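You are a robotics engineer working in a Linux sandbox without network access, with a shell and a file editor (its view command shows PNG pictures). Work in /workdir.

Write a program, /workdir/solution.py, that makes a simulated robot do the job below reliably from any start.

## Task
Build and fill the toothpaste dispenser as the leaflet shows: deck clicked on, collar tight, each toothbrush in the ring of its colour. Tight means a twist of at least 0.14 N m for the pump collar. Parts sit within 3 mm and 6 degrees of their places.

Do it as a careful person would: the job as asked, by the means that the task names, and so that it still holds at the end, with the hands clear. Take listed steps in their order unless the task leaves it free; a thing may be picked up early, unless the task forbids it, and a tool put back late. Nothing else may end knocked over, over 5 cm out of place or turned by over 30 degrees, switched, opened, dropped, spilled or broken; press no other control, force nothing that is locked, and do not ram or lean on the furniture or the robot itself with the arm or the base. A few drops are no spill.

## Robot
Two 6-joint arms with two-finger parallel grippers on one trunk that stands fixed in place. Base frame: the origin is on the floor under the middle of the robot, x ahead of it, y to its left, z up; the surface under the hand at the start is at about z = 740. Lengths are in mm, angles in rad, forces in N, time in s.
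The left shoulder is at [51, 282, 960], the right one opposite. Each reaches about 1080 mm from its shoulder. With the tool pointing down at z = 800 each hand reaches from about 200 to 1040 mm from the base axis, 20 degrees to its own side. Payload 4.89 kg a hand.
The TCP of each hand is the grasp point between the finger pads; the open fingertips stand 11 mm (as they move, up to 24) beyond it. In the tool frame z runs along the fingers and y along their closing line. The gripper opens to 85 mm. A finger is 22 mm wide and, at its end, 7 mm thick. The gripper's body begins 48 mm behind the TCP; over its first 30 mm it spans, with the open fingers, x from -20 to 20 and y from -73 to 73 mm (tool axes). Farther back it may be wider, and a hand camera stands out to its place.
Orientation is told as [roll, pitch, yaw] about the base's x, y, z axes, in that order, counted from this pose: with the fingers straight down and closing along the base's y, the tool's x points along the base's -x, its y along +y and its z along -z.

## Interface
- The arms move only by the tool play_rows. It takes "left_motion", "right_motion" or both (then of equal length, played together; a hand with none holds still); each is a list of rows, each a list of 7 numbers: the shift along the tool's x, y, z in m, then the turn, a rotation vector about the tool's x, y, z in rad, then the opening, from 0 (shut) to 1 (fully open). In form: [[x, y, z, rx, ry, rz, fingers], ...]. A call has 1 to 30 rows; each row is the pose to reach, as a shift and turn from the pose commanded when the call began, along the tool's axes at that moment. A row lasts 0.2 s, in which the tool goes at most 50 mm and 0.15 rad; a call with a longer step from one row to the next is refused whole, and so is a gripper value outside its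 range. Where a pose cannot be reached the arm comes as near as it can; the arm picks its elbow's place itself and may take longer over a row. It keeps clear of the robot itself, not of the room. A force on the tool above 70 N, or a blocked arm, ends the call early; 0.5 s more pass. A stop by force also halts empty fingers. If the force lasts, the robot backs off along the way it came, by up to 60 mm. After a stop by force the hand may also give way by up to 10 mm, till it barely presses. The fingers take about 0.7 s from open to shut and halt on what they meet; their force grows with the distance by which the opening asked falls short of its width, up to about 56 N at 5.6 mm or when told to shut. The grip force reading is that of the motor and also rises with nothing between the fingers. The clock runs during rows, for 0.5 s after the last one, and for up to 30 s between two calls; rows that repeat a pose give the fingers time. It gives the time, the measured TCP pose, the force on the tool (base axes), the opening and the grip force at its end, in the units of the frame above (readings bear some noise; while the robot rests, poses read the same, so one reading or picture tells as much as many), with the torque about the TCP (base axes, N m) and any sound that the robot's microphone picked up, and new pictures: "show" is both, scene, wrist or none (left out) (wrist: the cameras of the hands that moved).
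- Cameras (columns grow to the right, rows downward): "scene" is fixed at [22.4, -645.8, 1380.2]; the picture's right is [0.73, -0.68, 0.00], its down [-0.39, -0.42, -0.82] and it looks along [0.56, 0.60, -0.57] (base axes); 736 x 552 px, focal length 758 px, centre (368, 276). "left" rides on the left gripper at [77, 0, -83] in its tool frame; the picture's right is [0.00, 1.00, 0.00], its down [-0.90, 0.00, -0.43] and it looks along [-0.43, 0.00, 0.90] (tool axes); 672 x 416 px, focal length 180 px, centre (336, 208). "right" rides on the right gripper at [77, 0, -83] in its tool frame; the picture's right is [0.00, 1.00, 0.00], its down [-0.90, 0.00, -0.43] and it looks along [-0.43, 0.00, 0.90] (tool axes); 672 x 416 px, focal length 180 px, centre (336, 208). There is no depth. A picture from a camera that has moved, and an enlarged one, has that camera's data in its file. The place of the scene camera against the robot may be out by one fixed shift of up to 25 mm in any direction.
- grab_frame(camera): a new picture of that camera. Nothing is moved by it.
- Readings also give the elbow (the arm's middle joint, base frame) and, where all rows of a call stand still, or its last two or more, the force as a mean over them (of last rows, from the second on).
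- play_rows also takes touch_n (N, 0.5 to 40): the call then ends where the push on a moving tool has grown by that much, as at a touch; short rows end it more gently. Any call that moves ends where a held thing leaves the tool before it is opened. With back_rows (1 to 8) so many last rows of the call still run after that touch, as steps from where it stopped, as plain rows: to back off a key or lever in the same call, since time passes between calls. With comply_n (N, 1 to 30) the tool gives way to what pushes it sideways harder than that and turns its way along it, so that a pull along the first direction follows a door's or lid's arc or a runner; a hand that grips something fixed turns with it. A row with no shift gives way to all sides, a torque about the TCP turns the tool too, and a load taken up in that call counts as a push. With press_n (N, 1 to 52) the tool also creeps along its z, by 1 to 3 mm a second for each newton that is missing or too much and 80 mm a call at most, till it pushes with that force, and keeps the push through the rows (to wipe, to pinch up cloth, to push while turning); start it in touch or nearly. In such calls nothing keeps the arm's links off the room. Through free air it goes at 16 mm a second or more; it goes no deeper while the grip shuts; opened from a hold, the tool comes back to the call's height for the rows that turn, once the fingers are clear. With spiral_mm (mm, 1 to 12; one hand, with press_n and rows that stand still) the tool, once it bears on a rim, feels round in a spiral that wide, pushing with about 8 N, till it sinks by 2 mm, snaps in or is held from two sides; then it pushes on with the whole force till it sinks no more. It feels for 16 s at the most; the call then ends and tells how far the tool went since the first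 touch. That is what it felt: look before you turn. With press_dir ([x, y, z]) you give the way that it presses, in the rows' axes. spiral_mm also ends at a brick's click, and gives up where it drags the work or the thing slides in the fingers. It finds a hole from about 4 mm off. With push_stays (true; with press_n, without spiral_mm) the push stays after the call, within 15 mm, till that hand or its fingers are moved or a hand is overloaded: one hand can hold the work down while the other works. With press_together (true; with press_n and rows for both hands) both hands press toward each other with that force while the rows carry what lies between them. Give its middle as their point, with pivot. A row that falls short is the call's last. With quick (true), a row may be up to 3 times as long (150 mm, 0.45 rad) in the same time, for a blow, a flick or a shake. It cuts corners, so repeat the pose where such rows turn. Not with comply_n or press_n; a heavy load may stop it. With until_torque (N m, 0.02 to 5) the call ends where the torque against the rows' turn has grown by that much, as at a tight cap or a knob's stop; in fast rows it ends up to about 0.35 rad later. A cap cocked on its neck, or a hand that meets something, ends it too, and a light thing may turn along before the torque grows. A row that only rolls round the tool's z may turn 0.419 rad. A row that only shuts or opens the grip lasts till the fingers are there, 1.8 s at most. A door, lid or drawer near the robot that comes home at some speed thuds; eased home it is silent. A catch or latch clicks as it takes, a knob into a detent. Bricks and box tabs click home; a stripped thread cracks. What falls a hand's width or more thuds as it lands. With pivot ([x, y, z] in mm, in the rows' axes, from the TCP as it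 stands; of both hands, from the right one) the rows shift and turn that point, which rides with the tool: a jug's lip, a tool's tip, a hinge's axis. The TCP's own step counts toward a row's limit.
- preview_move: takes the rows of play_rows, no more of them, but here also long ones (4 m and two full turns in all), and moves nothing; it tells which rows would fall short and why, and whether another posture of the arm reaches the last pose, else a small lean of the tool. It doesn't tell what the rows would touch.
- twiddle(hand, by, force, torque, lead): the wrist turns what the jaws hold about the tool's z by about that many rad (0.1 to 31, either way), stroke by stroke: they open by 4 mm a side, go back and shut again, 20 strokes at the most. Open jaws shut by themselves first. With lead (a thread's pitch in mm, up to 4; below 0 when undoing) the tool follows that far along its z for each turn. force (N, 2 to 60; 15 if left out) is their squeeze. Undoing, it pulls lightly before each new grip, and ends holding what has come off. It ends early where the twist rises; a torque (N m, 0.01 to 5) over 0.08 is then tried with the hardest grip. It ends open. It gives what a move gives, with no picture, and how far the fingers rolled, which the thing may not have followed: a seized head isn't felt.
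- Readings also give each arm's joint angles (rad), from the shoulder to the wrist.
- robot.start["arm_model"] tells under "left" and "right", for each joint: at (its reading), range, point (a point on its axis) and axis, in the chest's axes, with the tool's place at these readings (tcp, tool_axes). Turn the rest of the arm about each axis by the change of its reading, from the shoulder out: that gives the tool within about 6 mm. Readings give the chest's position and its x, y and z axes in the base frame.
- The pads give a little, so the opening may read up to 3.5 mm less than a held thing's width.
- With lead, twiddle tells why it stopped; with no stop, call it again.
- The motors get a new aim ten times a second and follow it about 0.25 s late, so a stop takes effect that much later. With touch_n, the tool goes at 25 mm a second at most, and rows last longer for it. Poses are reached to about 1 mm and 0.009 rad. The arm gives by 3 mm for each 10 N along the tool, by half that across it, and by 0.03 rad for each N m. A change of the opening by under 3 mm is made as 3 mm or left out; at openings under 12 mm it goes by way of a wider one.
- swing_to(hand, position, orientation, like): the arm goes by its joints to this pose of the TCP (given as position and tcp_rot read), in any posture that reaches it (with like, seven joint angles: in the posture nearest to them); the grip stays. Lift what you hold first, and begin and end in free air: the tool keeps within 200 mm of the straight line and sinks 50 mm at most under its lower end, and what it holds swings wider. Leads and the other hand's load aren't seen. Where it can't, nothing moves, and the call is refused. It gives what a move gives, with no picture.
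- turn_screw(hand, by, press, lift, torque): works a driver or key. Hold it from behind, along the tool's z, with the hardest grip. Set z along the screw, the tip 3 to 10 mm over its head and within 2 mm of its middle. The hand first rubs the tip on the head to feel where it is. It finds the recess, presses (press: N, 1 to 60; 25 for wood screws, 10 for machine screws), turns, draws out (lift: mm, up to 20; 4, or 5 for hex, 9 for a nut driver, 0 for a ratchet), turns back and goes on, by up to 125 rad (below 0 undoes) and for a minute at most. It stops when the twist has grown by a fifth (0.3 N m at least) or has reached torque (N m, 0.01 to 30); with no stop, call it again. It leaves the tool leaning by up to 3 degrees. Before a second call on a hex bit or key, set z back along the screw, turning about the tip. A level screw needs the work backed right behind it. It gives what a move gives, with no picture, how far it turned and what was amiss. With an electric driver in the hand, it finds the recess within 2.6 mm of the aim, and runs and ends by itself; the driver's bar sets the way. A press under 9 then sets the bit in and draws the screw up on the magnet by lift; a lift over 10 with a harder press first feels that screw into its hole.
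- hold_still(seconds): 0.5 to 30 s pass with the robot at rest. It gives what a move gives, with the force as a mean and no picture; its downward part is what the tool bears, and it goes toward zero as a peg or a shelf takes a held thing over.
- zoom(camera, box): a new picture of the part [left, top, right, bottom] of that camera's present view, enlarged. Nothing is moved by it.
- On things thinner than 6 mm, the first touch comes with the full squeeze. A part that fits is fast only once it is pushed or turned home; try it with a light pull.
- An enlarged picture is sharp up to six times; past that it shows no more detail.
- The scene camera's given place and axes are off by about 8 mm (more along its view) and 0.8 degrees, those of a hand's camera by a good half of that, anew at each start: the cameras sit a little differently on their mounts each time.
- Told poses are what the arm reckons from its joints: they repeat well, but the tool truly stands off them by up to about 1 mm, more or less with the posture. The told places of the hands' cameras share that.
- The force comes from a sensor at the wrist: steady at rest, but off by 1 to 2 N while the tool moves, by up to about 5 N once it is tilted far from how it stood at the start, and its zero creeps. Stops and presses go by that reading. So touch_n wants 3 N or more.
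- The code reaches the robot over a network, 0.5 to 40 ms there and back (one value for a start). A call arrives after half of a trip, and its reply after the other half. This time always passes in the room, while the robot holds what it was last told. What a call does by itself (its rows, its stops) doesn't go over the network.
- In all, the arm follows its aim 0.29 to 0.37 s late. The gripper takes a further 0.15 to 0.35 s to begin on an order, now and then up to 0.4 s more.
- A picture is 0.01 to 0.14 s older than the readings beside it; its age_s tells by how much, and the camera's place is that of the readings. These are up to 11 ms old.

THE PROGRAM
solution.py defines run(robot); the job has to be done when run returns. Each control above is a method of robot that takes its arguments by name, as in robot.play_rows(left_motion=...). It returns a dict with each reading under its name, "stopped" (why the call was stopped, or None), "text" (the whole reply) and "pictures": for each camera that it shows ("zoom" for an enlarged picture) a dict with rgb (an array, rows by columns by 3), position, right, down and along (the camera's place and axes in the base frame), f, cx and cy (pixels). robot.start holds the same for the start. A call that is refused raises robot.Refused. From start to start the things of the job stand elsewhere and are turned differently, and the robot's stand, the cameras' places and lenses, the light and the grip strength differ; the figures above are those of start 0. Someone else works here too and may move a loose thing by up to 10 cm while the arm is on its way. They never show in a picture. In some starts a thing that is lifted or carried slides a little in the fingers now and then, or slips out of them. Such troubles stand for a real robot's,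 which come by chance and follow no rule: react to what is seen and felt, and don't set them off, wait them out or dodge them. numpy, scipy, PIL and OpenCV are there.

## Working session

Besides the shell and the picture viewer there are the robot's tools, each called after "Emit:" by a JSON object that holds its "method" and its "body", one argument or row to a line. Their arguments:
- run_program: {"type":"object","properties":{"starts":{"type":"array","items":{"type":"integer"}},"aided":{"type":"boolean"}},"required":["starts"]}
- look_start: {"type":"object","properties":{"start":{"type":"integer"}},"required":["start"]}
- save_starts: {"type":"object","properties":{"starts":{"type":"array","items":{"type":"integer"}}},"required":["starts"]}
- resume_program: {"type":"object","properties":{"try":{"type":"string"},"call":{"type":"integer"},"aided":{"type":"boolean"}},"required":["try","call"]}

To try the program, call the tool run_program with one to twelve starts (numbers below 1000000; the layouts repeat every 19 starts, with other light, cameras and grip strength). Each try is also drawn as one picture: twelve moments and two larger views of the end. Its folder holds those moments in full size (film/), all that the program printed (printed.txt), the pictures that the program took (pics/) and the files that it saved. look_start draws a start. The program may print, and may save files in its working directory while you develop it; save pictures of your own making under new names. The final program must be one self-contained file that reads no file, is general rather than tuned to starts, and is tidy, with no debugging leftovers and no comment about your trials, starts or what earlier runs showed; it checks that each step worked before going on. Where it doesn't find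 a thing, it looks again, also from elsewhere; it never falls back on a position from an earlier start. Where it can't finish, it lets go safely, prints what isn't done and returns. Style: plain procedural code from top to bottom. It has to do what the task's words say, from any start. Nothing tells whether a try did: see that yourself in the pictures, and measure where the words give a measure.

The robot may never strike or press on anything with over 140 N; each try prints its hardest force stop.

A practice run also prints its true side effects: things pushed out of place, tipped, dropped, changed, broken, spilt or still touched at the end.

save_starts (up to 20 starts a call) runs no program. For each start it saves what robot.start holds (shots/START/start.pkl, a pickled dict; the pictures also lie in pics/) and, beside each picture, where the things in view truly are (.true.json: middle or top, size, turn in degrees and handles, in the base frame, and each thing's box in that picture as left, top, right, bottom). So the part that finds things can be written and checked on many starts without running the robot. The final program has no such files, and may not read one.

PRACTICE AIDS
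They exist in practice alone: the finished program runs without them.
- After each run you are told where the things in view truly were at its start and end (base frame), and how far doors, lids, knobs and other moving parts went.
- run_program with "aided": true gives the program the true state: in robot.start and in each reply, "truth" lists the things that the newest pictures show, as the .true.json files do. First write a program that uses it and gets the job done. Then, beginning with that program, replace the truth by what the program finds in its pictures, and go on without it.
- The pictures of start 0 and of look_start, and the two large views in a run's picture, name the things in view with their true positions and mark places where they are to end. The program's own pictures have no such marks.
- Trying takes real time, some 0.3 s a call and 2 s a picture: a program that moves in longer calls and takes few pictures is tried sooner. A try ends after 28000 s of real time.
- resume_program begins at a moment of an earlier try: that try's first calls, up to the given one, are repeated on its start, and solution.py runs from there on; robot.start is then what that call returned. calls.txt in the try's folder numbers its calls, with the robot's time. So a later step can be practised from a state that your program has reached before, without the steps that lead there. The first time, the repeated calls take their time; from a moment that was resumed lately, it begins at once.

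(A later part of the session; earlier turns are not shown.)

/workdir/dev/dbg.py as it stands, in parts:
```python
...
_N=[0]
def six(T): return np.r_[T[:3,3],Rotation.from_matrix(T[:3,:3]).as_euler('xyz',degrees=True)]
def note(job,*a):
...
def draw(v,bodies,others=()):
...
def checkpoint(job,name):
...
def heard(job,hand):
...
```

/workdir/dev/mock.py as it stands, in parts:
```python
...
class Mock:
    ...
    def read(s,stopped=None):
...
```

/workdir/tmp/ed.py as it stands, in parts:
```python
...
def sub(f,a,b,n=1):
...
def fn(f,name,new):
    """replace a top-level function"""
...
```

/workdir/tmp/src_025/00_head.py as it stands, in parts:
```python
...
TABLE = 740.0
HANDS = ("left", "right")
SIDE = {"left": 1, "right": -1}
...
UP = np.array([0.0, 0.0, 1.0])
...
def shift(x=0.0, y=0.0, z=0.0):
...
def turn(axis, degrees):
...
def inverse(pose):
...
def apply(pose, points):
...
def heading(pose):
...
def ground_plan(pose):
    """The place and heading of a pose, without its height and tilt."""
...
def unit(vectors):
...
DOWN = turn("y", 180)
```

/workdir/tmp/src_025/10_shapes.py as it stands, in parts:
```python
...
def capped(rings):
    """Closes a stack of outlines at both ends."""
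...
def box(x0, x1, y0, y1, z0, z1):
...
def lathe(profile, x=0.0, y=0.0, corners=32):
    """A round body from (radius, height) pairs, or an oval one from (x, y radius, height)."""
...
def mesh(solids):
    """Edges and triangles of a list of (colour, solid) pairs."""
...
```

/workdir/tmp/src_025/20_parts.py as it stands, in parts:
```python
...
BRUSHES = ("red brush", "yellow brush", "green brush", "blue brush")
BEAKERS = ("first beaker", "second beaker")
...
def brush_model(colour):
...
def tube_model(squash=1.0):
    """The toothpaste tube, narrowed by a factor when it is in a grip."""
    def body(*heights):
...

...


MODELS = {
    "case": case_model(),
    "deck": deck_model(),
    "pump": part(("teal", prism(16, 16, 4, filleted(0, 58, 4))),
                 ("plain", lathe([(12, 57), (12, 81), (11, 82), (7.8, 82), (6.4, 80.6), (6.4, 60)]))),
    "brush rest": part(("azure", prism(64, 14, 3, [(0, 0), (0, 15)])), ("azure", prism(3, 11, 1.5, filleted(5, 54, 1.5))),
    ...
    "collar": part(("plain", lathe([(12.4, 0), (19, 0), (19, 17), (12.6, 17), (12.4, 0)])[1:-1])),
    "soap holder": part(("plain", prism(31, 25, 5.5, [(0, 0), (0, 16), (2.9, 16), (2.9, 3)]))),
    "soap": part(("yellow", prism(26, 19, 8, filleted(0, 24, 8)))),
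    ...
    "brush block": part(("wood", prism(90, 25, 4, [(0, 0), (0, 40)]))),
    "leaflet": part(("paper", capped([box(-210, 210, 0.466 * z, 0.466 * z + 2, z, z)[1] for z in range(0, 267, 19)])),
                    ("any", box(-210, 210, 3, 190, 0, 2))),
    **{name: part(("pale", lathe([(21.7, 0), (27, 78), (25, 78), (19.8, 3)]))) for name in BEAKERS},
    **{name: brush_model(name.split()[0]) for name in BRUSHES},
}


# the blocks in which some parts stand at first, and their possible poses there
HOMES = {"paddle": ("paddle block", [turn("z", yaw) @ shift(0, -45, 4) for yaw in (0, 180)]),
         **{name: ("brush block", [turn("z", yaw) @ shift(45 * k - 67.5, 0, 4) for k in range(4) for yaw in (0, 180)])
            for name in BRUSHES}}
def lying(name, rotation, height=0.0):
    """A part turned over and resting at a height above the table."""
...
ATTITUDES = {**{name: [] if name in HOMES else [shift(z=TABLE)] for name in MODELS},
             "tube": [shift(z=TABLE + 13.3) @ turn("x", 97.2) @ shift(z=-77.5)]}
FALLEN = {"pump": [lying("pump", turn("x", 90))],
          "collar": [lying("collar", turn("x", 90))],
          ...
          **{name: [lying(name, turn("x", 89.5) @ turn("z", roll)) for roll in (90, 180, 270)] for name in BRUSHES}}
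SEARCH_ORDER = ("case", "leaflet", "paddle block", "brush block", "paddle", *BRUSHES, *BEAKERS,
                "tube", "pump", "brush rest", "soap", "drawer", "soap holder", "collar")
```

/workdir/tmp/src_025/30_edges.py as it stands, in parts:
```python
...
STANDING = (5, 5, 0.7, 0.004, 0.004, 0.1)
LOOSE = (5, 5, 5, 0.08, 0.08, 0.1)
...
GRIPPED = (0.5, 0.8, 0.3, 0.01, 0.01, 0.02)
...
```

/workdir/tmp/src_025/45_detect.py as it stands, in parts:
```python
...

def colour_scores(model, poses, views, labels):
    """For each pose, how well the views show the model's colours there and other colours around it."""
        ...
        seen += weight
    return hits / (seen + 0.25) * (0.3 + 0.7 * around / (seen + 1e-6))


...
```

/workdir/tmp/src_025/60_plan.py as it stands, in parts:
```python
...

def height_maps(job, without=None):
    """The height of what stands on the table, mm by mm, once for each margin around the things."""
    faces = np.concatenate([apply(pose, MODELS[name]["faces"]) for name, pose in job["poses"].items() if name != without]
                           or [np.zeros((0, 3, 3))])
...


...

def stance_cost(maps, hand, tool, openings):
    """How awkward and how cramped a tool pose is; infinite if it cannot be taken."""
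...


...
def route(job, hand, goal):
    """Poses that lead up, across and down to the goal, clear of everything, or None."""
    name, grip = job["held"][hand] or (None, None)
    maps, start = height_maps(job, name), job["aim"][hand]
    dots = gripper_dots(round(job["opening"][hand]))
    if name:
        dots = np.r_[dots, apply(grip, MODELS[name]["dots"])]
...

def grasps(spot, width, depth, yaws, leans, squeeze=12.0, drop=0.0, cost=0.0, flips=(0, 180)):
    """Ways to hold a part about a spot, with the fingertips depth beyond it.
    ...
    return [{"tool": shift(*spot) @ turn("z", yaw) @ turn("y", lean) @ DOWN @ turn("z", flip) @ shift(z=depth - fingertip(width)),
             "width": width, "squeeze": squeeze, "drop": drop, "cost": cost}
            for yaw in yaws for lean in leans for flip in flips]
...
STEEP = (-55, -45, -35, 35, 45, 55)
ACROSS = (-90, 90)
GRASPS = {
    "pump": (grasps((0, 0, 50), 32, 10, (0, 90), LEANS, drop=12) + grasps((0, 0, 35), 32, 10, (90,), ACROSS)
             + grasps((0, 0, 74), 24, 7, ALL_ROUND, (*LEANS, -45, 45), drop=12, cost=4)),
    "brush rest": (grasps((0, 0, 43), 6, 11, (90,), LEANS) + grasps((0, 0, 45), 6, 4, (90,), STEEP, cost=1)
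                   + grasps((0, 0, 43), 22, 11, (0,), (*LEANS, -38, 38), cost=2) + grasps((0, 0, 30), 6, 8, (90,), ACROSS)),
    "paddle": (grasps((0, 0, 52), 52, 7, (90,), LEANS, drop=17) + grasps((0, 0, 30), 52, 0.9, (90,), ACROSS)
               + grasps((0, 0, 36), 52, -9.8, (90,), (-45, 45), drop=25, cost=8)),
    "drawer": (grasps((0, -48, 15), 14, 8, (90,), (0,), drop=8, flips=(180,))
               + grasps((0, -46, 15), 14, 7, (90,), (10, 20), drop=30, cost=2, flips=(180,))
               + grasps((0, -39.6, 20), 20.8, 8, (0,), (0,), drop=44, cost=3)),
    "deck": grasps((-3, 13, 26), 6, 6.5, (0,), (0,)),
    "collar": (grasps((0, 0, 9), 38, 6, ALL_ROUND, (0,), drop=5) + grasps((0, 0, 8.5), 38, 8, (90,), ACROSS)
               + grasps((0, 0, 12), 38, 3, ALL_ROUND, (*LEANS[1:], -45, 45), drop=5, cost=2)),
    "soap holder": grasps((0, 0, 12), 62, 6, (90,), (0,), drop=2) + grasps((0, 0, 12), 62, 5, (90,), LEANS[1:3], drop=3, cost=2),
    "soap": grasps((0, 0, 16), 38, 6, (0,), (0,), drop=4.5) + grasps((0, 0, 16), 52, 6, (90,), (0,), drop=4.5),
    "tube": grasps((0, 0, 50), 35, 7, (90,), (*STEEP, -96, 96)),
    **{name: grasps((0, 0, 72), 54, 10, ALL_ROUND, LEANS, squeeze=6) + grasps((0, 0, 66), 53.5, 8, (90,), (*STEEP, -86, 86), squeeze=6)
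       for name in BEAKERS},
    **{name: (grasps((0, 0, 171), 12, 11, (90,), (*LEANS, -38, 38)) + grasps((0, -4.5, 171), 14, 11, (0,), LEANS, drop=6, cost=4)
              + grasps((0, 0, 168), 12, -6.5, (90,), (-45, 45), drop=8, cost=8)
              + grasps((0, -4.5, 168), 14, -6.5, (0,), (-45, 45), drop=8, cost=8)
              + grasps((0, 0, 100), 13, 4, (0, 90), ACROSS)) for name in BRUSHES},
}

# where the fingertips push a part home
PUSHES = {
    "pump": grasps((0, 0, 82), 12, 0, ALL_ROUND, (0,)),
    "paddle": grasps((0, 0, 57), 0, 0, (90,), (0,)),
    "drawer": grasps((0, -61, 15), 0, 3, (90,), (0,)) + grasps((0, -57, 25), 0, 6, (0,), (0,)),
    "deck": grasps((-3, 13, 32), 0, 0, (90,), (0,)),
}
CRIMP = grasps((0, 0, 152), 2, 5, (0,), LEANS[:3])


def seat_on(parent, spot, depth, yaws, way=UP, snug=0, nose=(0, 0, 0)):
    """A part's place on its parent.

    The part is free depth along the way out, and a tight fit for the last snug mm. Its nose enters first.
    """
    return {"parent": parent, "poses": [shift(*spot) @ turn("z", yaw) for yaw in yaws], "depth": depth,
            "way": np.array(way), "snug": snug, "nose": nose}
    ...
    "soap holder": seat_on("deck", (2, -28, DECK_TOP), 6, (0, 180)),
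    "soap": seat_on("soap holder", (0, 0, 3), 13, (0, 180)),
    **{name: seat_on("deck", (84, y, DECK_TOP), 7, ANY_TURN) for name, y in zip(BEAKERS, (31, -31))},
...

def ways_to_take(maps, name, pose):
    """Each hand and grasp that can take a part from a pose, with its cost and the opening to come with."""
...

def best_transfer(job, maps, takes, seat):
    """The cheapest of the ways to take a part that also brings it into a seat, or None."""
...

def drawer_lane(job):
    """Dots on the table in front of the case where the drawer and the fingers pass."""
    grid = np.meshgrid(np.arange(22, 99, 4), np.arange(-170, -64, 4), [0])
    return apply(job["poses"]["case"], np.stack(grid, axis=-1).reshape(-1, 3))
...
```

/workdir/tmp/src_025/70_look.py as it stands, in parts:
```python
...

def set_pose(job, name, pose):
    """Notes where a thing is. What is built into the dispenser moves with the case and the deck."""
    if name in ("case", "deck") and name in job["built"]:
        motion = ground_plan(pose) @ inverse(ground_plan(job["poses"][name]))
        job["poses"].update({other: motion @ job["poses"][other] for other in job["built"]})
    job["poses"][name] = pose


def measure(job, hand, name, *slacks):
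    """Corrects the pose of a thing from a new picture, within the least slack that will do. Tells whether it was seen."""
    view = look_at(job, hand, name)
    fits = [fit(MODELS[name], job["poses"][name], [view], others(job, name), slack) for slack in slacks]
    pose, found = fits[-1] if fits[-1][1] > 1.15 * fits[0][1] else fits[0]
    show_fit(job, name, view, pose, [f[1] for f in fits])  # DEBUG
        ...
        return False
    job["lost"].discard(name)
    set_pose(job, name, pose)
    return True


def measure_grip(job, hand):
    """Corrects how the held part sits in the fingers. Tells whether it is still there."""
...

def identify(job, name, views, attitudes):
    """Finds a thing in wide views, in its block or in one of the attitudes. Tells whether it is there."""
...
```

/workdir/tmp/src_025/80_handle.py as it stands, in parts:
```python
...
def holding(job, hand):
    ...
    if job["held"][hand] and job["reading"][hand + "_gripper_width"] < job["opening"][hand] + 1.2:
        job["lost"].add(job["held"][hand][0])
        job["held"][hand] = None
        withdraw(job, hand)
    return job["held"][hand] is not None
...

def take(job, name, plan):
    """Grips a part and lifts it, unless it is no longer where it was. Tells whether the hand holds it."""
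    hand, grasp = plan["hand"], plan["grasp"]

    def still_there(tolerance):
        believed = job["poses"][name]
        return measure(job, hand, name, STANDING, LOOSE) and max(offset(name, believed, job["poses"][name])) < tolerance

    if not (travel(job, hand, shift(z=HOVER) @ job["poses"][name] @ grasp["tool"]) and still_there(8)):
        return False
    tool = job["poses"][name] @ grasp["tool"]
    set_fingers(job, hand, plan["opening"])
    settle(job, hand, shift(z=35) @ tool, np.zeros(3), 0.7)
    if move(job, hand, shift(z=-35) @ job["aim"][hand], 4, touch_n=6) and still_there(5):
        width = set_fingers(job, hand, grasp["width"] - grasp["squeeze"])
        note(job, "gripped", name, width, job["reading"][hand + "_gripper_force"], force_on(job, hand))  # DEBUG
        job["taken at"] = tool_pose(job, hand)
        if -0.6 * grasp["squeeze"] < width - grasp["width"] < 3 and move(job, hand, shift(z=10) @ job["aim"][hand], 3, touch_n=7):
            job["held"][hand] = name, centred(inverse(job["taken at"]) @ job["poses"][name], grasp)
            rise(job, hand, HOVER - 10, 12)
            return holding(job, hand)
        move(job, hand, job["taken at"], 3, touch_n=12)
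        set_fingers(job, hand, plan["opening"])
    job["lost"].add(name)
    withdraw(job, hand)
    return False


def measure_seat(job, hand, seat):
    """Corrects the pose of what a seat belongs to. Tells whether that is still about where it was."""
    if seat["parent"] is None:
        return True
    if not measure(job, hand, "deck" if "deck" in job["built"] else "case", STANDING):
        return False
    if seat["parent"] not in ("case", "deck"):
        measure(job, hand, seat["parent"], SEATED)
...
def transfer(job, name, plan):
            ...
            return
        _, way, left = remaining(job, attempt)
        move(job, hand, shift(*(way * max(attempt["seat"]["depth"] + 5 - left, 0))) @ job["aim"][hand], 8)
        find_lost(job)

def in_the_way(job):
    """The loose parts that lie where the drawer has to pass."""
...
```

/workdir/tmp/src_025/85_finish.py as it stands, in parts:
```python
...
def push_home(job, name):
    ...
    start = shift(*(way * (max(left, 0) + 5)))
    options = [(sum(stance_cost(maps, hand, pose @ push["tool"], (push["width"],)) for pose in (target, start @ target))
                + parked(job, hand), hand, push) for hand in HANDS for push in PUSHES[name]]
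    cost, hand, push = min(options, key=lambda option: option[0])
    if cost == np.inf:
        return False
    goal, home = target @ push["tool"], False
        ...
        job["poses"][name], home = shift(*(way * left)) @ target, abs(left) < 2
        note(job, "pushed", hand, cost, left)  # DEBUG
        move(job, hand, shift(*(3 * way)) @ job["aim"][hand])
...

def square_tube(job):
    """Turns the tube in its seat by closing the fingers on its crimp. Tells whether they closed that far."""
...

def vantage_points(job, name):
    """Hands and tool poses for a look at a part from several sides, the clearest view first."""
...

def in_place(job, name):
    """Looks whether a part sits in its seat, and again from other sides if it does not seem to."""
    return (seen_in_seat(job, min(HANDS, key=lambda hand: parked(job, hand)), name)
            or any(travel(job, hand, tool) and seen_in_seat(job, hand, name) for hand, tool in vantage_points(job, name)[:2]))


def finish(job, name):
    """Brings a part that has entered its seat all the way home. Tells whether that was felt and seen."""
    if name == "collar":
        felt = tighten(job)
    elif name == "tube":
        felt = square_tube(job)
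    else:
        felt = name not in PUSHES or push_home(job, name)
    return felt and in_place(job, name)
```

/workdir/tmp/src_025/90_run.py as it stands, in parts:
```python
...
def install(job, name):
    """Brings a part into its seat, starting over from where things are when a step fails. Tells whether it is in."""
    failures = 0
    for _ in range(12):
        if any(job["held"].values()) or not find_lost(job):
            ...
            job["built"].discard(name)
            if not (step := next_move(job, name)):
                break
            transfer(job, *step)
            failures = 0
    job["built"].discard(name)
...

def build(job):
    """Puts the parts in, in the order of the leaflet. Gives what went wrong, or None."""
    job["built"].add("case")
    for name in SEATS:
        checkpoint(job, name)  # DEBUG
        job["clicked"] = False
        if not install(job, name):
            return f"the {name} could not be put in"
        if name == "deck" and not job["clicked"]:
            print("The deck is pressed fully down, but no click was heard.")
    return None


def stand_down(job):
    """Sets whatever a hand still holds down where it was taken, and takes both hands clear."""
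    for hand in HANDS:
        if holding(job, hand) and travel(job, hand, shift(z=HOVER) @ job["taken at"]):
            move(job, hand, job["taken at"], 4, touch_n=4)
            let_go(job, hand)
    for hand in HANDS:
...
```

View /workdir/tmp/o.png

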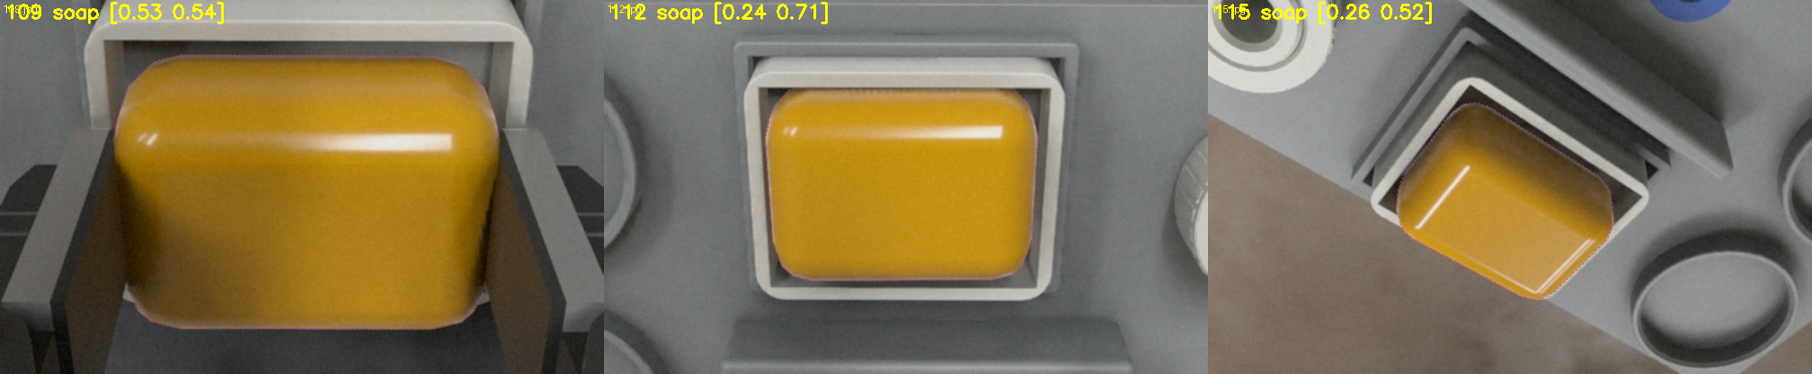

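```bash
cd /workdir/tmp && cat > e.py <<'E'
from ed import *
# ---- parts
sub('20_parts.py','''capped([box(-210, 210, 0.466 * z, 0.466 * z + 2, z, z)[1] for z in range(0, 267, 19)])),
                    ("any", box(-210, 210, 3, 190, 0, 2))),''','''capped([box(-210, 210, 0.546 * z - 95, 0.546 * z - 93, z, z)[1] for z in range(0, 261, 10)])),
                    ("any", box(-210, 210, -92, 95, 0, 2))),''')
sub('20_parts.py','(2.9, 16), (2.9, 3)','(2.9, 16), (2.9, 4)')
sub('20_parts.py','narrowed by a factor when it is in a grip','narrowed by a factor in and after a grip')
s=open('/workdir/src/20_parts.py').read()
a=s.index('FALLEN = ');b=s.index('SEARCH_ORDER')
s=s[:a]+'''TOPPLINGS = {**dict.fromkeys(("pump", "brush rest", "collar", "soap"), [turn("x", 90)]),
             "paddle": [turn("x", 90), turn("x", -90)],
             "drawer": [turn("x", -90), turn("y", 90), turn("y", -90), DOWN],
             "soap holder": [turn("x", 90), DOWN],
             **dict.fromkeys(BEAKERS, [turn("x", 86.1), DOWN]),
             **dict.fromkeys(BRUSHES, [turn("x", 89.5) @ turn("z", roll) for roll in (90, 180, 270)])}
FALLEN = {name: [lying(name, rotation) for rotation in TOPPLINGS.get(name, [])] for name in MODELS}
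'''+s[b:]
s=s.replace('''    **{name: brush_model(name.split()[0]) for name in BRUSHES},
}

''','''    **{name: brush_model(name.split()[0]) for name in BRUSHES},
}
DENTED_TUBES = [tube_model(squash) for squash in (1, 0.96, 0.92)]
BRISTLE_TIPS = list(itertools.product((-3, 0, 3), (-8, -10), (162, 171, 180)))
PADDLE_RIBS = mesh([("plain", box(-12, 12, -2.7, -2.2, z - 0.6, z + 0.6)) for z in (23.1, 28.5, 33.9)])
''')
open('/workdir/src/20_parts.py','w').write(s)

# ---- detection
s=open('/workdir/src/45_detect.py').read().rstrip('\n')+'''


def detect_among(model, poses, views, known):
    """The best supported pose of a thing that lies in about one of many poses, and its support (0 to 1)."""
    labels = [view["labels"] for view in views]
    poses = poses[np.argsort(-colour_scores(model, poses, views, labels, 0))]
    for count, used, spreads in ((1500, views[::2], (2.5, 1.5, 0.8)), (100, views, (2.5, 1.5, 0.8, 0.4)), (10, views, (1.5, 0.8, 0.4, 0.4))):
        found, _, poses = map(np.array, zip(*[refine(model, pose, used, known, LOOSE, shift(*apply(pose, model["middle"])), np.zeros(6), spreads)
                                              for pose in poses[:count]]))
        supports = found * colour_scores(model, poses, views, labels, 0)
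        poses = poses[np.argsort(-supports)]
    return poses[0], supports.max()


def facing(name, pose, views):
    """The pose of a brush or the paddle, turned so that its bristles or ribs are where the views show them."""
    def bristles(option):
        return sum(likeness("plain")[labels_at(view["labels"], project(view, apply(option, BRISTLE_TIPS)))].sum() for view in views)

    def ribs(option):
        frontal = [view for view in views if unit(apply(inverse(option), view["eye"]))[1] < -0.3]
        return sum(fit(PADDLE_RIBS, option, [view], [], GRIPPED, tries=2)[1] - 0.15 for view in frontal)

    return max((pose, pose @ turn("z", 180)), key=bristles if name in BRUSHES else ribs) if name in HOMES else pose

'''
open('/workdir/src/45_detect.py','w').write(s)
sub('45_detect.py','def colour_scores(model, poses, views, labels):','def colour_scores(model, poses, views, labels, contrast=0.7):')
sub('45_detect.py','(0.3 + 0.7 * around','(1 - contrast + contrast * around')

# ---- planning
sub('60_plan.py','''def height_maps(job, without=None):
    """The height of what stands on the table, mm by mm, once for each margin around the things."""
    faces = np.concatenate([apply(pose, MODELS[name]["faces"]) for name, pose in job["poses"].items() if name != without]''','''def height_maps(job, *without):
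    """The height of what stands on the table, mm by mm, once for each margin around the things."""
    faces = np.concatenate([apply(pose, MODELS[name]["faces"]) for name, pose in job["poses"].items() if name not in without]''')
sub('60_plan.py','def stance_cost(','''def resting_poses(model, maps, spot, count=12000):
    """Many poses in which a thing may have come to rest near a spot, on whatever is there."""
    random = np.random.default_rng(0)
    dots = np.r_[model["extremes"], model["dots"][:130]] - model["middle"]
    poses = np.tile(shift(z=np.inf), (count, 1, 1))
    poses[:, :2, 3] = spot[:2] + random.normal(size=(count, 2)) * 45
    poses[:, :3, :3] = (Rotation.from_rotvec(np.outer(random.uniform(0, 2 * np.pi, count), UP))
                        * Rotation.create_group("O")[random.integers(24, size=count)]).as_matrix()
    for tilt in (0, *np.geomspace(0.3, 0.02, 20)):
        rotations = Rotation.from_rotvec(random.normal(size=(count, 3)) * (tilt, tilt, 0)).as_matrix() @ poses[:, :3, :3]
        points = dots @ rotations.transpose(0, 2, 1)
        cells = map_cells(points[..., :2] + poses[:, None, :2, 3])
        heights = (maps[cells[..., 1], cells[..., 0], 0] - points[..., 2]).max(1)
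        lower = heights < poses[:, 2, 3]
        poses[lower, :3, :3], poses[lower, 2, 3] = rotations[lower], heights[lower]
    return poses @ shift(*-model["middle"])


def stance_cost(''')
s=open('/workdir/src/60_plan.py').read()
a=s.index('ACROSS = ');b=s.index('def seat_on')
s=s[:a]+'''GRASPS = {
    "pump": (grasps((0, 0, 50), 32, 10, (0, 90), LEANS, drop=12)
             + grasps((0, 0, 74), 24, 7, ALL_ROUND, (*LEANS, -45, 45), drop=12, cost=4)),
    "brush rest": (grasps((0, 0, 43), 6, 11, (90,), LEANS) + grasps((0, 0, 45), 6, 4, (90,), STEEP, cost=1)
                   + grasps((0, 0, 43), 22, 11, (0,), (*LEANS, -38, 38), cost=2)),
    "paddle": grasps((0, 0, 52), 52, 7, (90,), LEANS, drop=17) + grasps((0, 0, 36), 52, -9.8, (90,), (-45, 45), drop=25, cost=8),
    "drawer": (grasps((0, -48, 15), 14, 8, (90,), (0,), drop=8, flips=(180,))
               + grasps((0, -46, 15), 14, 7, (90,), (10, 20), drop=30, cost=2, flips=(180,))
               + grasps((0, -39.6, 20), 20.8, 8, (0,), (0,), drop=44, cost=3)),
    "deck": grasps((-3, 13, 26), 6, 6.5, (0,), (0,)),
    "collar": (grasps((0, 0, 9), 38, 6, ALL_ROUND, (0,), drop=5)
               + grasps((0, 0, 12), 38, 3, ALL_ROUND, (*LEANS[1:], -45, 45), drop=5, cost=2)),
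    "soap holder": grasps((0, 0, 12), 62, 6, (90,), (0,), drop=2) + grasps((0, 0, 12), 62, 5, (90,), LEANS[1:3], drop=3, cost=2),
    "soap": grasps((0, 0, 16), 38, 6, (0,), (0,), drop=3.5) + grasps((0, 0, 16), 52, 6, (90,), (0,), drop=3.5),
    "tube": grasps((0, 0, 50), 35, 7, (90,), STEEP),
    **dict.fromkeys(BEAKERS, grasps((0, 0, 72), 54, 10, ALL_ROUND, LEANS) + grasps((0, 0, 66), 53.5, 8, (90,), STEEP)),
    **dict.fromkeys(BRUSHES, grasps((0, 0, 171), 12, 11, (90,), (*LEANS, -38, 38))
                    + grasps((0, -4.5, 171), 14, 11, (0,), LEANS, drop=6, cost=4)
                    + grasps((0, 0, 168), 12, -6.5, (90,), (-45, 45), drop=8, cost=8)
                    + grasps((0, -4.5, 168), 14, -6.5, (-20, -10, 0, 10, 20), (-45, 45), drop=8, cost=8)),
}

# spots by which a part that lies awkwardly can be shifted: the axes to close along, the width and the depths
SPANS = {
    "pump": [((0, 0, 38), "xy", 32, (8, -4)), ((0, 0, 14), "xy", 32, (8, -4)), ((0, 0, 72), "o", 24, (6,))],
    "brush rest": [((0, 0, 36), "x", 6, (8, 0)), ((0, 0, 36), "y", 22, (6,)),
                   *[((x, 0, 7.5), axes, width, (5, 0)) for x in (-34, 34) for axes, width in (("y", 28), ("z", 15))]],
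    "paddle": [((0, 0, 28.5), "x", 52, (0.9, -16)), ((0, 0, 28.5), "z", 57, (0.9, -14)), ((0, 0, 28.5), "y", 4.4, (-14,))],
    "drawer": [((0, 0, 15), "x", 56, (8, -4)), ((0, -44, 15), "x", 14, (8,))],
    "deck": [((x, 13, 26), "y", 6, (6, 2)) for x in (-25, -3, 20)],
    "collar": [((0, 0, 8.5), "o", 38, (6, 3)), ((0, 0, 8.5), "x", 38, (-2,)), ((0, 0, 8.5), "z", 17, (0, -10))],
    "soap holder": [((0, 0, 8), "x", 62, (5, -2)), ((0, 0, 8), "y", 50, (5, -2)), ((0, 0, 8), "z", 16, (-10,))],
    "soap": [((0, 0, 12), axes, width, (7, 2)) for axes, width in (("x", 52), ("y", 38), ("z", 24))],
    "tube": [((0, 0, 50), "x", 35, (7,)), ((0, 0, 40), "o", 33, (7, 4)), ((0, 0, 95), "x", 42, (6,)), ((0, 0, 11), "o", 12, (6,))],
    **dict.fromkeys(BEAKERS, [((0, 0, 66), "o", 53.5, (8,)), ((0, 0, 14), "o", 46, (8,))]),
    **dict.fromkeys(BRUSHES, [((0, 0, 100), "o", 13, (4,)), ((0, 0, 60), "o", 11, (3.5,)), ((0, 0, 143), "o", 6, (3.5,))]),
}
CLOSINGS = {"x": [turn("z", 90)], "y": [np.eye(4)], "z": [turn("x", 90)], "o": [turn("z", yaw) for yaw in range(0, 180, 15)]}

# where the fingertips push a part home
PUSHES = {
    "pump": grasps((0, 0, 82), 12, 0, ALL_ROUND, (0,)) + grasps((0, 0, 82), 12, -1.5, ALL_ROUND, (-12, 12), cost=2),
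    "paddle": grasps((0, 0, 57), 0, 0, (90,), (0,)) + grasps((0, 0, 57), 0, -0.4, (90,), (-12, 12), cost=2),
    "drawer": grasps((0, -61, 15), 0, 3, (90,), (0,)) + grasps((0, -57, 25), 0, 6, (0,), (0,)),
    "deck": grasps((-3, 13, 32), 0, 0, (90,), (0,)),
}

# where the fingers close round a part, once or twice, to square it in its seat, and how much wider they come
PINCHES = {"tube": [(grasps((0, 0, 152), 2, 5, (0,), LEANS[:3]), 48)],
           "soap": [(grasps((0, 0, 18), width, 4.5, (yaw,), (0,)), 10) for width, yaw in ((52, 90), (38, 0))]}
CASE_WALLS = grasps((0, -61, 55), 4, 7, (0,), LEANS) + grasps((50, 61, 55), 4, 7, (0,), LEANS) + grasps((116, 0, 55), 4, 7, (90,), LEANS)


@functools.cache
def spare_grasps(name):
    """Grasps from all sides in which both pads meet a part and nothing else of the gripper does."""
    found = []
    for spot, axes, width, depths in SPANS[name]:
        limits = np.reshape(gripper_boxes(width + 5), (-1, 1, 3, 2))
        for closing, depth in itertools.product([closing for axis in axes for closing in CLOSINGS[axis]], depths):
            cost = 8 - depth / 4 + np.linalg.norm(spot - MODELS[name]["middle"]) / 20
            for grasp in grasps((0, 0, 0), width, depth, (0,), range(0, 360, 15), cost=cost):
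                tool = shift(*spot) @ closing @ grasp["tool"]
                dots = apply(inverse(tool), MODELS[name]["dots"])
                between = dots[(np.abs(dots[:, 0]) < 11) & (dots[:, 2] < fingertip(width) - 1), 1]
                if (len(between) and np.ptp(between) > width - 2
                        and not ((dots > limits[..., 0]) & (dots < limits[..., 1])).all(2).any()):
                    found.append({**grasp, "tool": tool})
    return found


'''+s[b:]
a=s.index('def ways_to_take');b=s.index('def best_transfer')
s=s[:a]+'''def ways_to_take(job, maps, pose, options):
    """Each hand and grasp that can take a part from a pose, with its cost and the opening to come with."""
    found = []
    for hand, grasp in itertools.product(HANDS, options):
        tool = pose @ grasp["tool"]
        if joints(hand, shift(z=HOVER) @ tool) is None:
            continue
        cost, opening = min((stance_cost(maps, hand, tool, (opening, grasp["width"])) + extra, opening)
                            for spare, extra in ((22, 0), (13, 0.5), (7, 1.5))
                            for opening in [min(grasp["width"] + spare, OPEN)])
        if cost < np.inf:
            crossing = max(-SIDE[hand] * tool[1, 3], 0) / 150
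            doubt = sum(1.5 + 3 * (plan["grasp"] is grasp) for plan in job["failed"] if plan["hand"] == hand)
            found.append({"hand": hand, "grasp": grasp, "opening": opening, "cost": cost + grasp["cost"] + crossing + doubt})
    return sorted(found, key=lambda plan: plan["cost"])


'''+s[b:]
a=s.index('\n\ndef drawer_lane')
s=s[:a].rstrip('\n')+'''


def floor_plan(case):
    """Dots on the table under the case, and in front of it where the drawer and the fingers pass."""
    areas = [itertools.product(range(-120, 121, 5), range(-65, 66, 5), [0]), itertools.product(range(22, 99, 4), range(-160, -64, 4), [0])]
    return apply(case, list(itertools.chain(*areas)))


def case_site(job):
    """The pose nearest to its present one in which the case leaves room for the drawer, within reach."""
    case, maps = job["poses"]["case"], height_maps(job, "case", *(set(SEATS) - set(BRUSHES)))
    plan = floor_plan(np.eye(4))
    before = shift(y=-70, z=35) @ SEATS["drawer"]["poses"][0] @ GRASPS["drawer"][0]["tool"]
    moves = itertools.product(range(-96, 97, 6), range(-96, 97, 6), range(-24, 25, 4))
    for x, y, yaw in sorted(moves, key=lambda step: np.linalg.norm(np.multiply(step, (1, 1, 2)))):
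        moved = any((x, y, yaw))
        site = case @ shift(x, y) @ turn("z", yaw) if moved else case
        dots = apply(site, plan)
        if (headroom(maps, dots)[int(moved)] > -2 and inside(job["table"], dots).min() > 0
                and min(stance_cost(maps, hand, site @ before, (14,)) for hand in HANDS) < 2 - 0.5 * moved):
            return site
    return case


def free_space(maps, areas):
    """How far each place is from the things on the table and from areas that are to stay clear."""
    taken = (maps[:, :, -1] > TABLE + 0.5).astype(np.uint8)
    for area in areas:
        cv2.fillConvexPoly(taken, cv2.convexHull(map_cells(area)), 1)
    return cv2.distanceTransform(1 - taken, cv2.DIST_L2, 3)


def free_spots(job, space, name, attitude):
    """Poses on the bare table for a part in a given attitude and turn, the nearest first."""
    model = MODELS[name]
    spots = np.stack(np.meshgrid(*[np.arange(*limits, 15) for limits in job["table"].T], [0]), axis=-1).reshape(-1, 3)
    middle = apply(attitude, model["middle"]) * (1, 1, 0)
    outlines = spots[:, None] + apply(attitude, np.r_[model["extremes"], model["dots"][:80]]) - middle
    cells = map_cells(outlines)
    room = space[cells[..., 1], cells[..., 0]].min(1)
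    detour = sum(np.linalg.norm((spots - job["poses"][other][:3, 3])[:, :2], axis=1) for other in (name, "case"))
    cost = np.where((room > 6) & (inside(job["table"], outlines).min(1) > 15), detour - 4 * np.minimum(room, 35), np.inf)
    while cost.min() < np.inf:
        spot = spots[cost.argmin()]
        cost[np.linalg.norm(spots - spot, axis=1) < 100] = np.inf
        yield shift(*(spot - middle)) @ attitude


def best_stopover(job, name, *clear):
    """The cheapest way to put a part down elsewhere on the table, or None.

    From there it can go to its seat, or it is at least righted a little, brought down or out of an area that is to be clear.
    """
    maps, present, best = height_maps(job, name), job["poses"][name], {"cost": np.inf}
    takes = ways_to_take(job, maps, present, GRASPS[name] + spare_grasps(name))
    space = free_space(maps, [floor_plan(job["poses"]["case"]), *clear])
    attitudes = ATTITUDES[name] + [pose for pose in FALLEN[name] if pose[2, 2] > present[2, 2] - 0.95]
    on_table = any(np.allclose(pose[2], present[2], atol=(0.2, 0.2, 0.1, 3)) for pose in attitudes)
    options = [free_spots(job, space, name, turn("z", yaw) @ pose) for pose in attitudes for yaw in range(0, 360, 45)]
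    for rank, poses in enumerate(itertools.islice(itertools.zip_longest(*options), 8)):
        for pose in poses:
            first = pose is not None and best_transfer(job, maps, [take for take in takes if take["cost"] < best["cost"]], resting_place(pose, 5))
            if first and first["cost"] < best["cost"]:
                second = best_transfer(job, maps, ways_to_take(job, maps, pose, GRASPS[name]), SEATS[name])
                useful = clear or not on_table or pose[2, 2] > present[2, 2] + 0.5
                first["cost"] += second["cost"] if second else 80 - 30 * pose[2, 2] if useful else np.inf
                best = min(best, first, key=lambda plan: plan["cost"])
        if best["cost"] < 6 * (rank + 1):
            break
    return best if best["cost"] < np.inf else None

'''
s=s.replace('squeeze=12.0, ','').replace('"squeeze": squeeze, ','').replace('seat_on("soap holder", (0, 0, 3), 13,','seat_on("soap holder", (0, 0, 4), 12,')
open('/workdir/src/60_plan.py','w').write(s)

# ---- looking
fn('70_look.py','others','''
def others(job, *names):
    return [(MODELS[other], pose) for other, pose in job["poses"].items() if other not in names]


def middle_of(job, name):
    return apply(job["poses"][name], MODELS[name]["middle"])
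''')
sub('70_look.py','''    view = look_at(job, hand, name)
    fits = [fit(MODELS[name], job["poses"][name], [view], others(job, name), slack) for slack in slacks]
''','''    view, models = look_at(job, hand, name), DENTED_TUBES if name == "tube" else [MODELS[name]]
    fits = [max((fit(model, job["poses"][name], [view], others(job, name), slack) for model in models), key=lambda result: result[1])
            for slack in slacks]
''')
sub('70_look.py','''    job["lost"].discard(name)
    set_pose(job, name, pose)
    return True


def measure_grip''','''    set_pose(job, name, pose)
    return True


def measure_grip''')
sub('70_look.py','''    job["poses"][name] = pose


def measure(''','''    job["poses"][name] = shift(z=max(TABLE - apply(pose, MODELS[name]["extremes"])[:, 2].min(), 0)) @ pose
    job["lost"].discard(name)


def measure(''')
s=open('/workdir/src/70_look.py').read()
a=s.index('def identify')
s=s[:a]+'''def best_match(job, name, views, attitudes):
    """Where wide views best show a thing, in its block or in one of the attitudes, and how well (0 to 1)."""
    block, homes = HOMES.get(name, (None, []))
    guesses = [job["poses"][block] @ pose for pose in homes if block in job["poses"]]
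    moving = [name]
    if name in ("case", "deck") and name in job["built"]:
        attitudes, moving = [shift(z=job["poses"][name][2, 3])], job["built"]
    pose, support = detect(MODELS[name], guesses, attitudes, views, others(job, *moving), job["table"])
    note(job, "identify", name, round(support, 2), pose is not None and six(pose))  # DEBUG
    return facing(name, pose, views) if name in BRUSHES and support else pose, support


def take_stock(job):
    """Finds the table and all that is on it. Gives the names of the things that were not found."""
    missing, views = SEARCH_ORDER, []
    job["hub"] = job["poses"]["deck"][:2, 3]
    for aside in (0, -90, 90):
        if missing:
            views += survey(job, all_over(job, aside))
            job["table"] = table_limits(views)
            for name in missing:
                pose, support = best_match(job, name, views, ATTITUDES[name])
                if support > 0.1:
                    set_pose(job, name, pose)
            missing = [name for name in missing if name not in job["poses"]]
    return missing


def viewpoints(job, spot, lean):
    """Hands and tool poses for a look at a spot from all round."""
    maps, found = height_maps(job, *job["lost"]), []
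    for yaw in range(0, 360, 45):
        tool = shift(*spot) @ turn("z", yaw) @ turn("y", -lean) @ DOWN @ shift(-20, 0, -170)
        cost, hand = min((stance_cost(maps, hand, tool, (OPEN,)) + 2 * parked(job, hand), hand) for hand in HANDS if not job["held"][hand])
        if cost < np.inf:
            found.append((hand, tool))
    return found


def simplest(name, pose):
    """Of the poses in which a part looks the same, the one that is upright or has its back up."""
    if name in ("collar", "soap", "paddle") and pose[2, 2] < 0:
        pose = pose @ shift(*(2 * MODELS[name]["middle"])) @ DOWN
    return max((pose @ turn("z", heading(twin)) for twin in SEATS[name]["poses"]), key=lambda twin: twin[2, 1])


def search_near(job, name, spot):
    """Looks closely from several sides for a part that may lie in any way near a spot. Tells whether it was found."""
    maps, spot = height_maps(job, *job["lost"]), np.r_[spot[:2], TABLE + 70]
    region = lathe([(130, TABLE), (100, TABLE + 100)], *spot[:2]).reshape(-1, 3)
    stands = max((viewpoints(job, spot, lean) for lean in (8, 25)), key=lambda found: min(len(found), 3))
    stands = sorted(stands[::1 + (len(stands) > 5)], key=lambda stand: parked(job, stand[0]))
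    views = [look(job, hand, region) for hand, tool in stands if travel(job, hand, tool)]
    if len(views) < 2:
        return False
    pose, support = detect_among(MODELS[name], resting_poses(MODELS[name], maps, spot), views, others(job, *job["lost"]))
    show_search(job, name, views, spot, pose, support)  # DEBUG
    if support > 0.25:
        set_pose(job, name, simplest(name, facing(name, pose, views)))
    return support > 0.25


def find_again(job, name):
    """Looks for a thing around where it was, then all over the table. Tells whether it was found."""
    x, y, _ = spot = middle_of(job, name)
    hand = min(HANDS, key=lambda hand: (job["held"][hand] is not None, -SIDE[hand] * y))
    around = [(hand, x + ahead, y + aside) for ahead, aside in ((40, -90), (220, 0), (40, 90))]
    whole = name in ("case", "deck") and name in job["built"]
    for spots in (around, all_over(job), all_over(job, 90)):
        pose, support = best_match(job, name, survey(job, spots), ATTITUDES[name] + FALLEN[name])
        if support > (0.1 if whole else 0.3) and any(pose[2, :3] @ usual[2, :3] > 0.99 for usual in ATTITUDES[name]):
            set_pose(job, name, pose)
            return True
        places = [apply(pose, MODELS[name]["middle"])] if support > 0.05 else []
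        if spots is around:
            places.insert(int(support > 0.2), spot)
        if not whole and any(search_near(job, name, place) for place in places):
            return True
    return False


def find_lost(job):
    return all(find_again(job, name) for name in sorted(job["lost"]))
'''
open('/workdir/src/70_look.py','w').write(s)

# ---- handling
fn('80_handle.py','take','''
def take(job, name, plan):
    """Grips a part and lifts it, unless it is no longer where it was. Tells whether the hand holds it."""
    hand, grasp = plan["hand"], plan["grasp"]
    squeeze = 6 if name in ("tube", *BEAKERS) else 12

    def still_there(tolerance):
        believed = job["poses"][name]
        return measure(job, hand, name, STANDING, LOOSE) and max(offset(name, believed, job["poses"][name])) < tolerance

    if not travel(job, hand, shift(z=HOVER) @ job["poses"][name] @ grasp["tool"]):
        job["failed"].append(plan)
        return False
    if not still_there(8):
        return False
    tool = job["poses"][name] @ grasp["tool"]
    if stance_cost(height_maps(job, name), hand, shift(z=0.5) @ tool, (plan["opening"], grasp["width"])) == np.inf:
        return False
    set_fingers(job, hand, plan["opening"])
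    settle(job, hand, shift(z=35) @ tool, np.zeros(3), 0.7)
    if move(job, hand, shift(z=-35) @ job["aim"][hand], 4, touch_n=6) and still_there(5):
        width = set_fingers(job, hand, grasp["width"] - squeeze)
        note(job, "gripped", name, width, job["reading"][hand + "_gripper_force"], force_on(job, hand))  # DEBUG
        job["taken at"] = tool_pose(job, hand)
        if job["opening"][hand] + 1.5 < width < grasp["width"] + 3 and move(job, hand, shift(z=10) @ job["aim"][hand], 3, touch_n=7):
            job["held"][hand] = name, centred(inverse(job["taken at"]) @ job["poses"][name], grasp)
            rise(job, hand, HOVER - 10, 12)
            return holding(job, hand)
        move(job, hand, job["taken at"], 3, touch_n=12)
        set_fingers(job, hand, plan["opening"])
    job["lost"].add(name)
    job["failed"].append(plan)
    withdraw(job, hand)
    return False
''')
sub('80_handle.py','''        job["lost"].add(job["held"][hand][0])
        job["held"][hand] = None
''','''        name, grip = job["held"][hand]
        job["poses"][name], job["held"][hand] = tool_pose(job, hand) @ grip, None
        job["lost"].add(name)
''')
sub('80_handle.py','''        _, way, left = remaining(job, attempt)
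''','''        job["failed"].append(plan)
        _, way, left = remaining(job, attempt)
''')
s=open('/workdir/src/80_handle.py').read()
a=s.index('def in_the_way')
s=s[:a]+'''def put_aside(job, name, *clear):
    """Puts a part down elsewhere on the table. Tells whether there was a way to."""
    plan = best_stopover(job, name, *clear)
    if plan:
        transfer(job, name, plan)
    return plan is not None


def easiest(job, options, openings, *stances):
    """The hand and the one of the grasps that best suit all (maps, pose of the part) stances, or two Nones."""
    choices = [(sum(stance_cost(maps, hand, pose @ grasp["tool"], np.add(grasp["width"], openings)) for maps, pose in stances)
                + grasp["cost"] + parked(job, hand), hand, grasp) for hand in HANDS for grasp in options
               if all(joints(hand, shift(z=35) @ pose @ grasp["tool"]) is not None for _, pose in stances)]
    return min([(np.inf, None, None), *choices], key=lambda choice: choice[0])[1:]


def slide_case(job, site):
    """Takes the case by a wall and slides it to a site, unless it is no longer where it was. Tells whether there was a way to."""
    believed, after = job["poses"]["case"], {**job, "poses": dict(job["poses"])}
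    set_pose(after, "case", site)
    hand, grasp = easiest(job, CASE_WALLS, (16,), (height_maps(job), believed), (height_maps(after), site))
    note(job, "=== slide case", hand, six(inverse(believed) @ site))  # DEBUG
    if (hand and travel(job, hand, shift(z=35) @ believed @ grasp["tool"]) and measure(job, hand, "case", STANDING)
            and max(offset("case", believed, job["poses"]["case"])) < 5):
        tool = job["poses"]["case"] @ grasp["tool"]
        set_fingers(job, hand, 20)
        if move(job, hand, shift(z=25) @ tool, 10) and move(job, hand, tool, 4, touch_n=6) and 1.5 < set_fingers(job, hand, 0) < 7:
            grip = inverse(tool_pose(job, hand)) @ job["poses"]["case"]
            move(job, hand, site @ grasp["tool"], 3, touch_n=12)
            set_pose(job, "case", shift(z=TABLE) @ ground_plan(tool_pose(job, hand) @ grip))
        set_fingers(job, hand, 20)
        withdraw(job, hand)
        measure(job, hand, "case", STANDING)
    return hand is not None


def lying_in(job, area):
    """The loose parts that reach into an area, which is given by dots on the table."""
    return [name for name in SEATS if name not in job["built"]
            and headroom(height_maps({"poses": {name: job["poses"][name]}}), area)[1] < -2]


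def move_toward_seat(job, name):
    """Makes the next move that brings a part nearer to its seat. Tells whether there was one."""
    if name == "drawer":
        site = case_site(job)
        stays = site is job["poses"]["case"]
        if obstacles := [other for other in lying_in(job, floor_plan(site)) if other != name or not stays]:
            return any(put_aside(job, other, floor_plan(site)) for other in obstacles)
        if not stays:
            return slide_case(job, site)
    maps = height_maps(job, name)
    if plan := best_transfer(job, maps, ways_to_take(job, maps, job["poses"][name], GRASPS[name]), SEATS[name]):
        transfer(job, name, plan)
        return True
    around = lathe([(radius, TABLE) for radius in range(20, 121, 10)], *middle_of(job, name)[:2], 64).reshape(-1, 3)
    return put_aside(job, name) or any(put_aside(job, other, around) for other in lying_in(job, around) if other != name)
'''
open('/workdir/src/80_handle.py','w').write(s)

# ---- finishing
sub('85_finish.py','''    options = [(sum(stance_cost(maps, hand, pose @ push["tool"], (push["width"],)) for pose in (target, start @ target))
                + parked(job, hand), hand, push) for hand in HANDS for push in PUSHES[name]]
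    cost, hand, push = min(options, key=lambda option: option[0])
    if cost == np.inf:
''','''    hand, push = easiest(job, PUSHES[name], (0,), (maps, target), (maps, start @ target))
    if not hand:
''')
sub('85_finish.py','"pushed", hand, cost, left','"pushed", hand, push["cost"], left')
fn('85_finish.py','square_tube','''
def square(job, name, pinches, spare):
    """Centres and squares a part in its seat by closing the fingers round it. Tells whether they closed that far."""
    target = own_seat(job, name)[0]
    hand, pinch = easiest(job, pinches, (0, spare), (height_maps(job, name), target))
    if not hand:
        return False
    tool, closed = target @ pinch["tool"], False
    job["opening"][hand] = pinch["width"] + spare
    if travel(job, hand, shift(z=20) @ tool):
        settle(job, hand, shift(z=16) @ tool, np.zeros(3), 0.4)
        if move(job, hand, shift(z=-16) @ job["aim"][hand], 3, touch_n=4):
            set_fingers(job, hand, pinch["width"] + 7)
            closed = set_fingers(job, hand, pinch["width"] + 0.6) < pinch["width"] + 3
            note(job, "pinch", job["reading"][hand + "_gripper_width"], job["reading"][hand + "_gripper_force"], force_on(job, hand))  # DEBUG
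            set_fingers(job, hand, pinch["width"] + 12)
    withdraw(job, hand)
    return closed
''')
fn('85_finish.py','vantage_points','')
fn('85_finish.py','in_place','''
def in_place(job, name):
    """Looks whether a part sits in its seat, and again from the clearest sides if it does not seem to."""
    if seen_in_seat(job, min(HANDS, key=lambda hand: parked(job, hand)), name):
        return True
    dots = apply(job["poses"][name], MODELS[name]["dots"][:200])
    stands = sorted(viewpoints(job, dots.mean(0), 25), key=lambda stand: hidden(view_from(job, *stand)["eye"], dots, others(job, name)).mean())
    return any(travel(job, hand, tool) and seen_in_seat(job, hand, name) for hand, tool in stands[:2])
''')
sub('85_finish.py','''    elif name == "tube":
        felt = square_tube(job)
    else:
        felt = name not in PUSHES or push_home(job, name)
''','''    elif name in PUSHES:
        felt = push_home(job, name)
    else:
        felt = all(square(job, name, *pinch) for pinch in PINCHES.get(name, []))
''')
sub('90_run.py','''            if not (step := next_move(job, name)):
                break
            transfer(job, *step)
''','''            if not move_toward_seat(job, name):
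                break
''')
sub('90_run.py','''    failures = 0
    for _ in range(12):''','''    job["failed"], failures = [], 0
    for _ in range(14):''')
fn('90_run.py','build','''
def build(job):
    """Puts the parts in, in the order of the leaflet, and looks the loose ones over at the end. Gives what went wrong, or None."""
    job["built"].add("case")
    for _ in range(3):
        for name in [name for name in SEATS if name not in job["built"]]:
            checkpoint(job, name)  # DEBUG
            job["clicked"] = False
            if not install(job, name):
                return f"the {name} could not be put in"
            if name == "deck" and not job["clicked"]:
                print("The deck is pressed fully down, but no click was heard.")
        checkpoint(job, "inspection")  # DEBUG
        displaced = {name for name in ("soap", *BEAKERS, "tube", *BRUSHES) if not in_place(job, name)}
        if not displaced:
            return None
        job["built"] -= displaced
    return "some parts do not stay in their places"
''')
E
python3 e.py && cat >> ../dev/dbg.py <<'E'
def show_search(job,name,views,spot,pose,support):
    note(job,f'  search#{_N[0]}',len(views),name,round(support,2),'spot',spot[:2],'middle',apply(pose,MODELS[name]['middle']),six(pose)[3:])
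    im=np.hstack([draw(v,[(MODELS[name],pose)],others(job,*job['lost'])) for v in views])
    cv2.imwrite(f'v/{_N[0]:03d}.jpg',im[...,::-1],[cv2.IMWRITE_JPEG_QUALITY,92,cv2.IMWRITE_JPEG_SAMPLING_FACTOR,cv2.IMWRITE_JPEG_SAMPLING_FACTOR_444])
E
cd .. && dev/build.sh dev/none.py && export OMP_NUM_THREADS=1 && python3 - <<'E'
exec(open('/workdir/dev/all.py').read())
print({n:len(spare_grasps(n)) for n in SPANS})
print(apply(ATTITUDES['tube'][0],MODELS['tube']['extremes'])[:,2].min(),apply(ATTITUDES['tube'][0],MODELS['tube']['faces'])[...,2].min())
E
grep -h identify runs/02[25]*/log.txt | sed -E 's/.*identify ([a-z ]+) ([0-9.]+) .*/\1,\2/' | sort | awk -F, '{a[$1]=a[$1]" "$2} END{for(k in a) print k":"substr(a[k],1,45)" ..."substr(a[k],length(a[k])-5)}'
```

```text
1954 solution.py
{'pump': 724, 'brush rest': 394, 'paddle': 182, 'drawer': 110, 'deck': 42, 'collar': 1296, 'soap holder': 240, 'soap': 288, 'tube': 1340, 'first beaker': 904, 'second beaker': 904, 'red brush': 1151, 'yellow brush': 1151, 'green brush': 1151, 'blue brush': 1151}
742.5945596974519 739.9147355248857
green brush: 0.2 0.2 0.2 0.2 0.21 0.24 0.24 0.25 0.26 0.2 ...1 0.34
yellow brush: 0.18 0.18 0.19 0.2 0.21 0.21 0.22 0.23 0.28  ...1 0.31
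blue brush: 0.19 0.19 0.2 0.2 0.22 0.23 0.23 0.24 0.25 0 ...3 0.31
first beaker: 0.25 0.25 0.26 0.28 0.29 0.29 0.3 0.32 0.33  ...38 0.4
soap holder: 0.3 0.3 0.34 0.35 0.36 0.38 0.38 0.38 0.39 0 ...7 0.56
pump: 0.07 0.08 0.09 0.17 0.21 0.21 0.22 0.27 0.27 ...7 0.38
leaflet: 0.19 0.23 0.24 0.25 0.25 0.25 0.26 0.27 0.27 ...2 0.32
tube: 0.03 0.04 0.13 0.17 0.18 0.18 0.18 0.19 0.23 ...6 0.46
deck: 0.25 ... 0.25
second beaker: 0.22 0.22 0.23 0.25 0.25 0.27 0.28 0.3 0.33  ...6 0.38
drawer: 0.29 0.29 0.3 0.3 0.31 0.31 0.35 0.36 0.38 0 ...4 0.41
case: 0.28 0.28 0.28 0.29 0.31 0.32 0.32 0.33 0.36 ...3 0.45
paddle: 0.13 0.16 0.16 0.16 0.16 0.17 0.17 0.17 0.18 ...2 0.27
brush block: 0.19 0.22 0.23 0.23 0.23 0.24 0.24 0.25 0.27 ...2 0.32
paddle block: 0.18 0.23 0.26 0.28 0.32 0.32 0.32 0.33 0.33 ...2 0.42
brush rest: 0.27 0.29 0.3 0.3 0.31 0.32 0.33 0.36 0.37 0 ...4 0.49
soap: 0.0 0.0 0.06 0.27 0.27 0.31 0.31 0.33 0.34 0 ...1 0.47
red brush: 0.14 0.18 0.19 0.19 0.2 0.21 0.21 0.22 0.23  ...8 0.32
collar: 0.13 0.28 0.31 0.32 0.37 0.38 0.39 0.4 0.4 0 ...6 0.57
```

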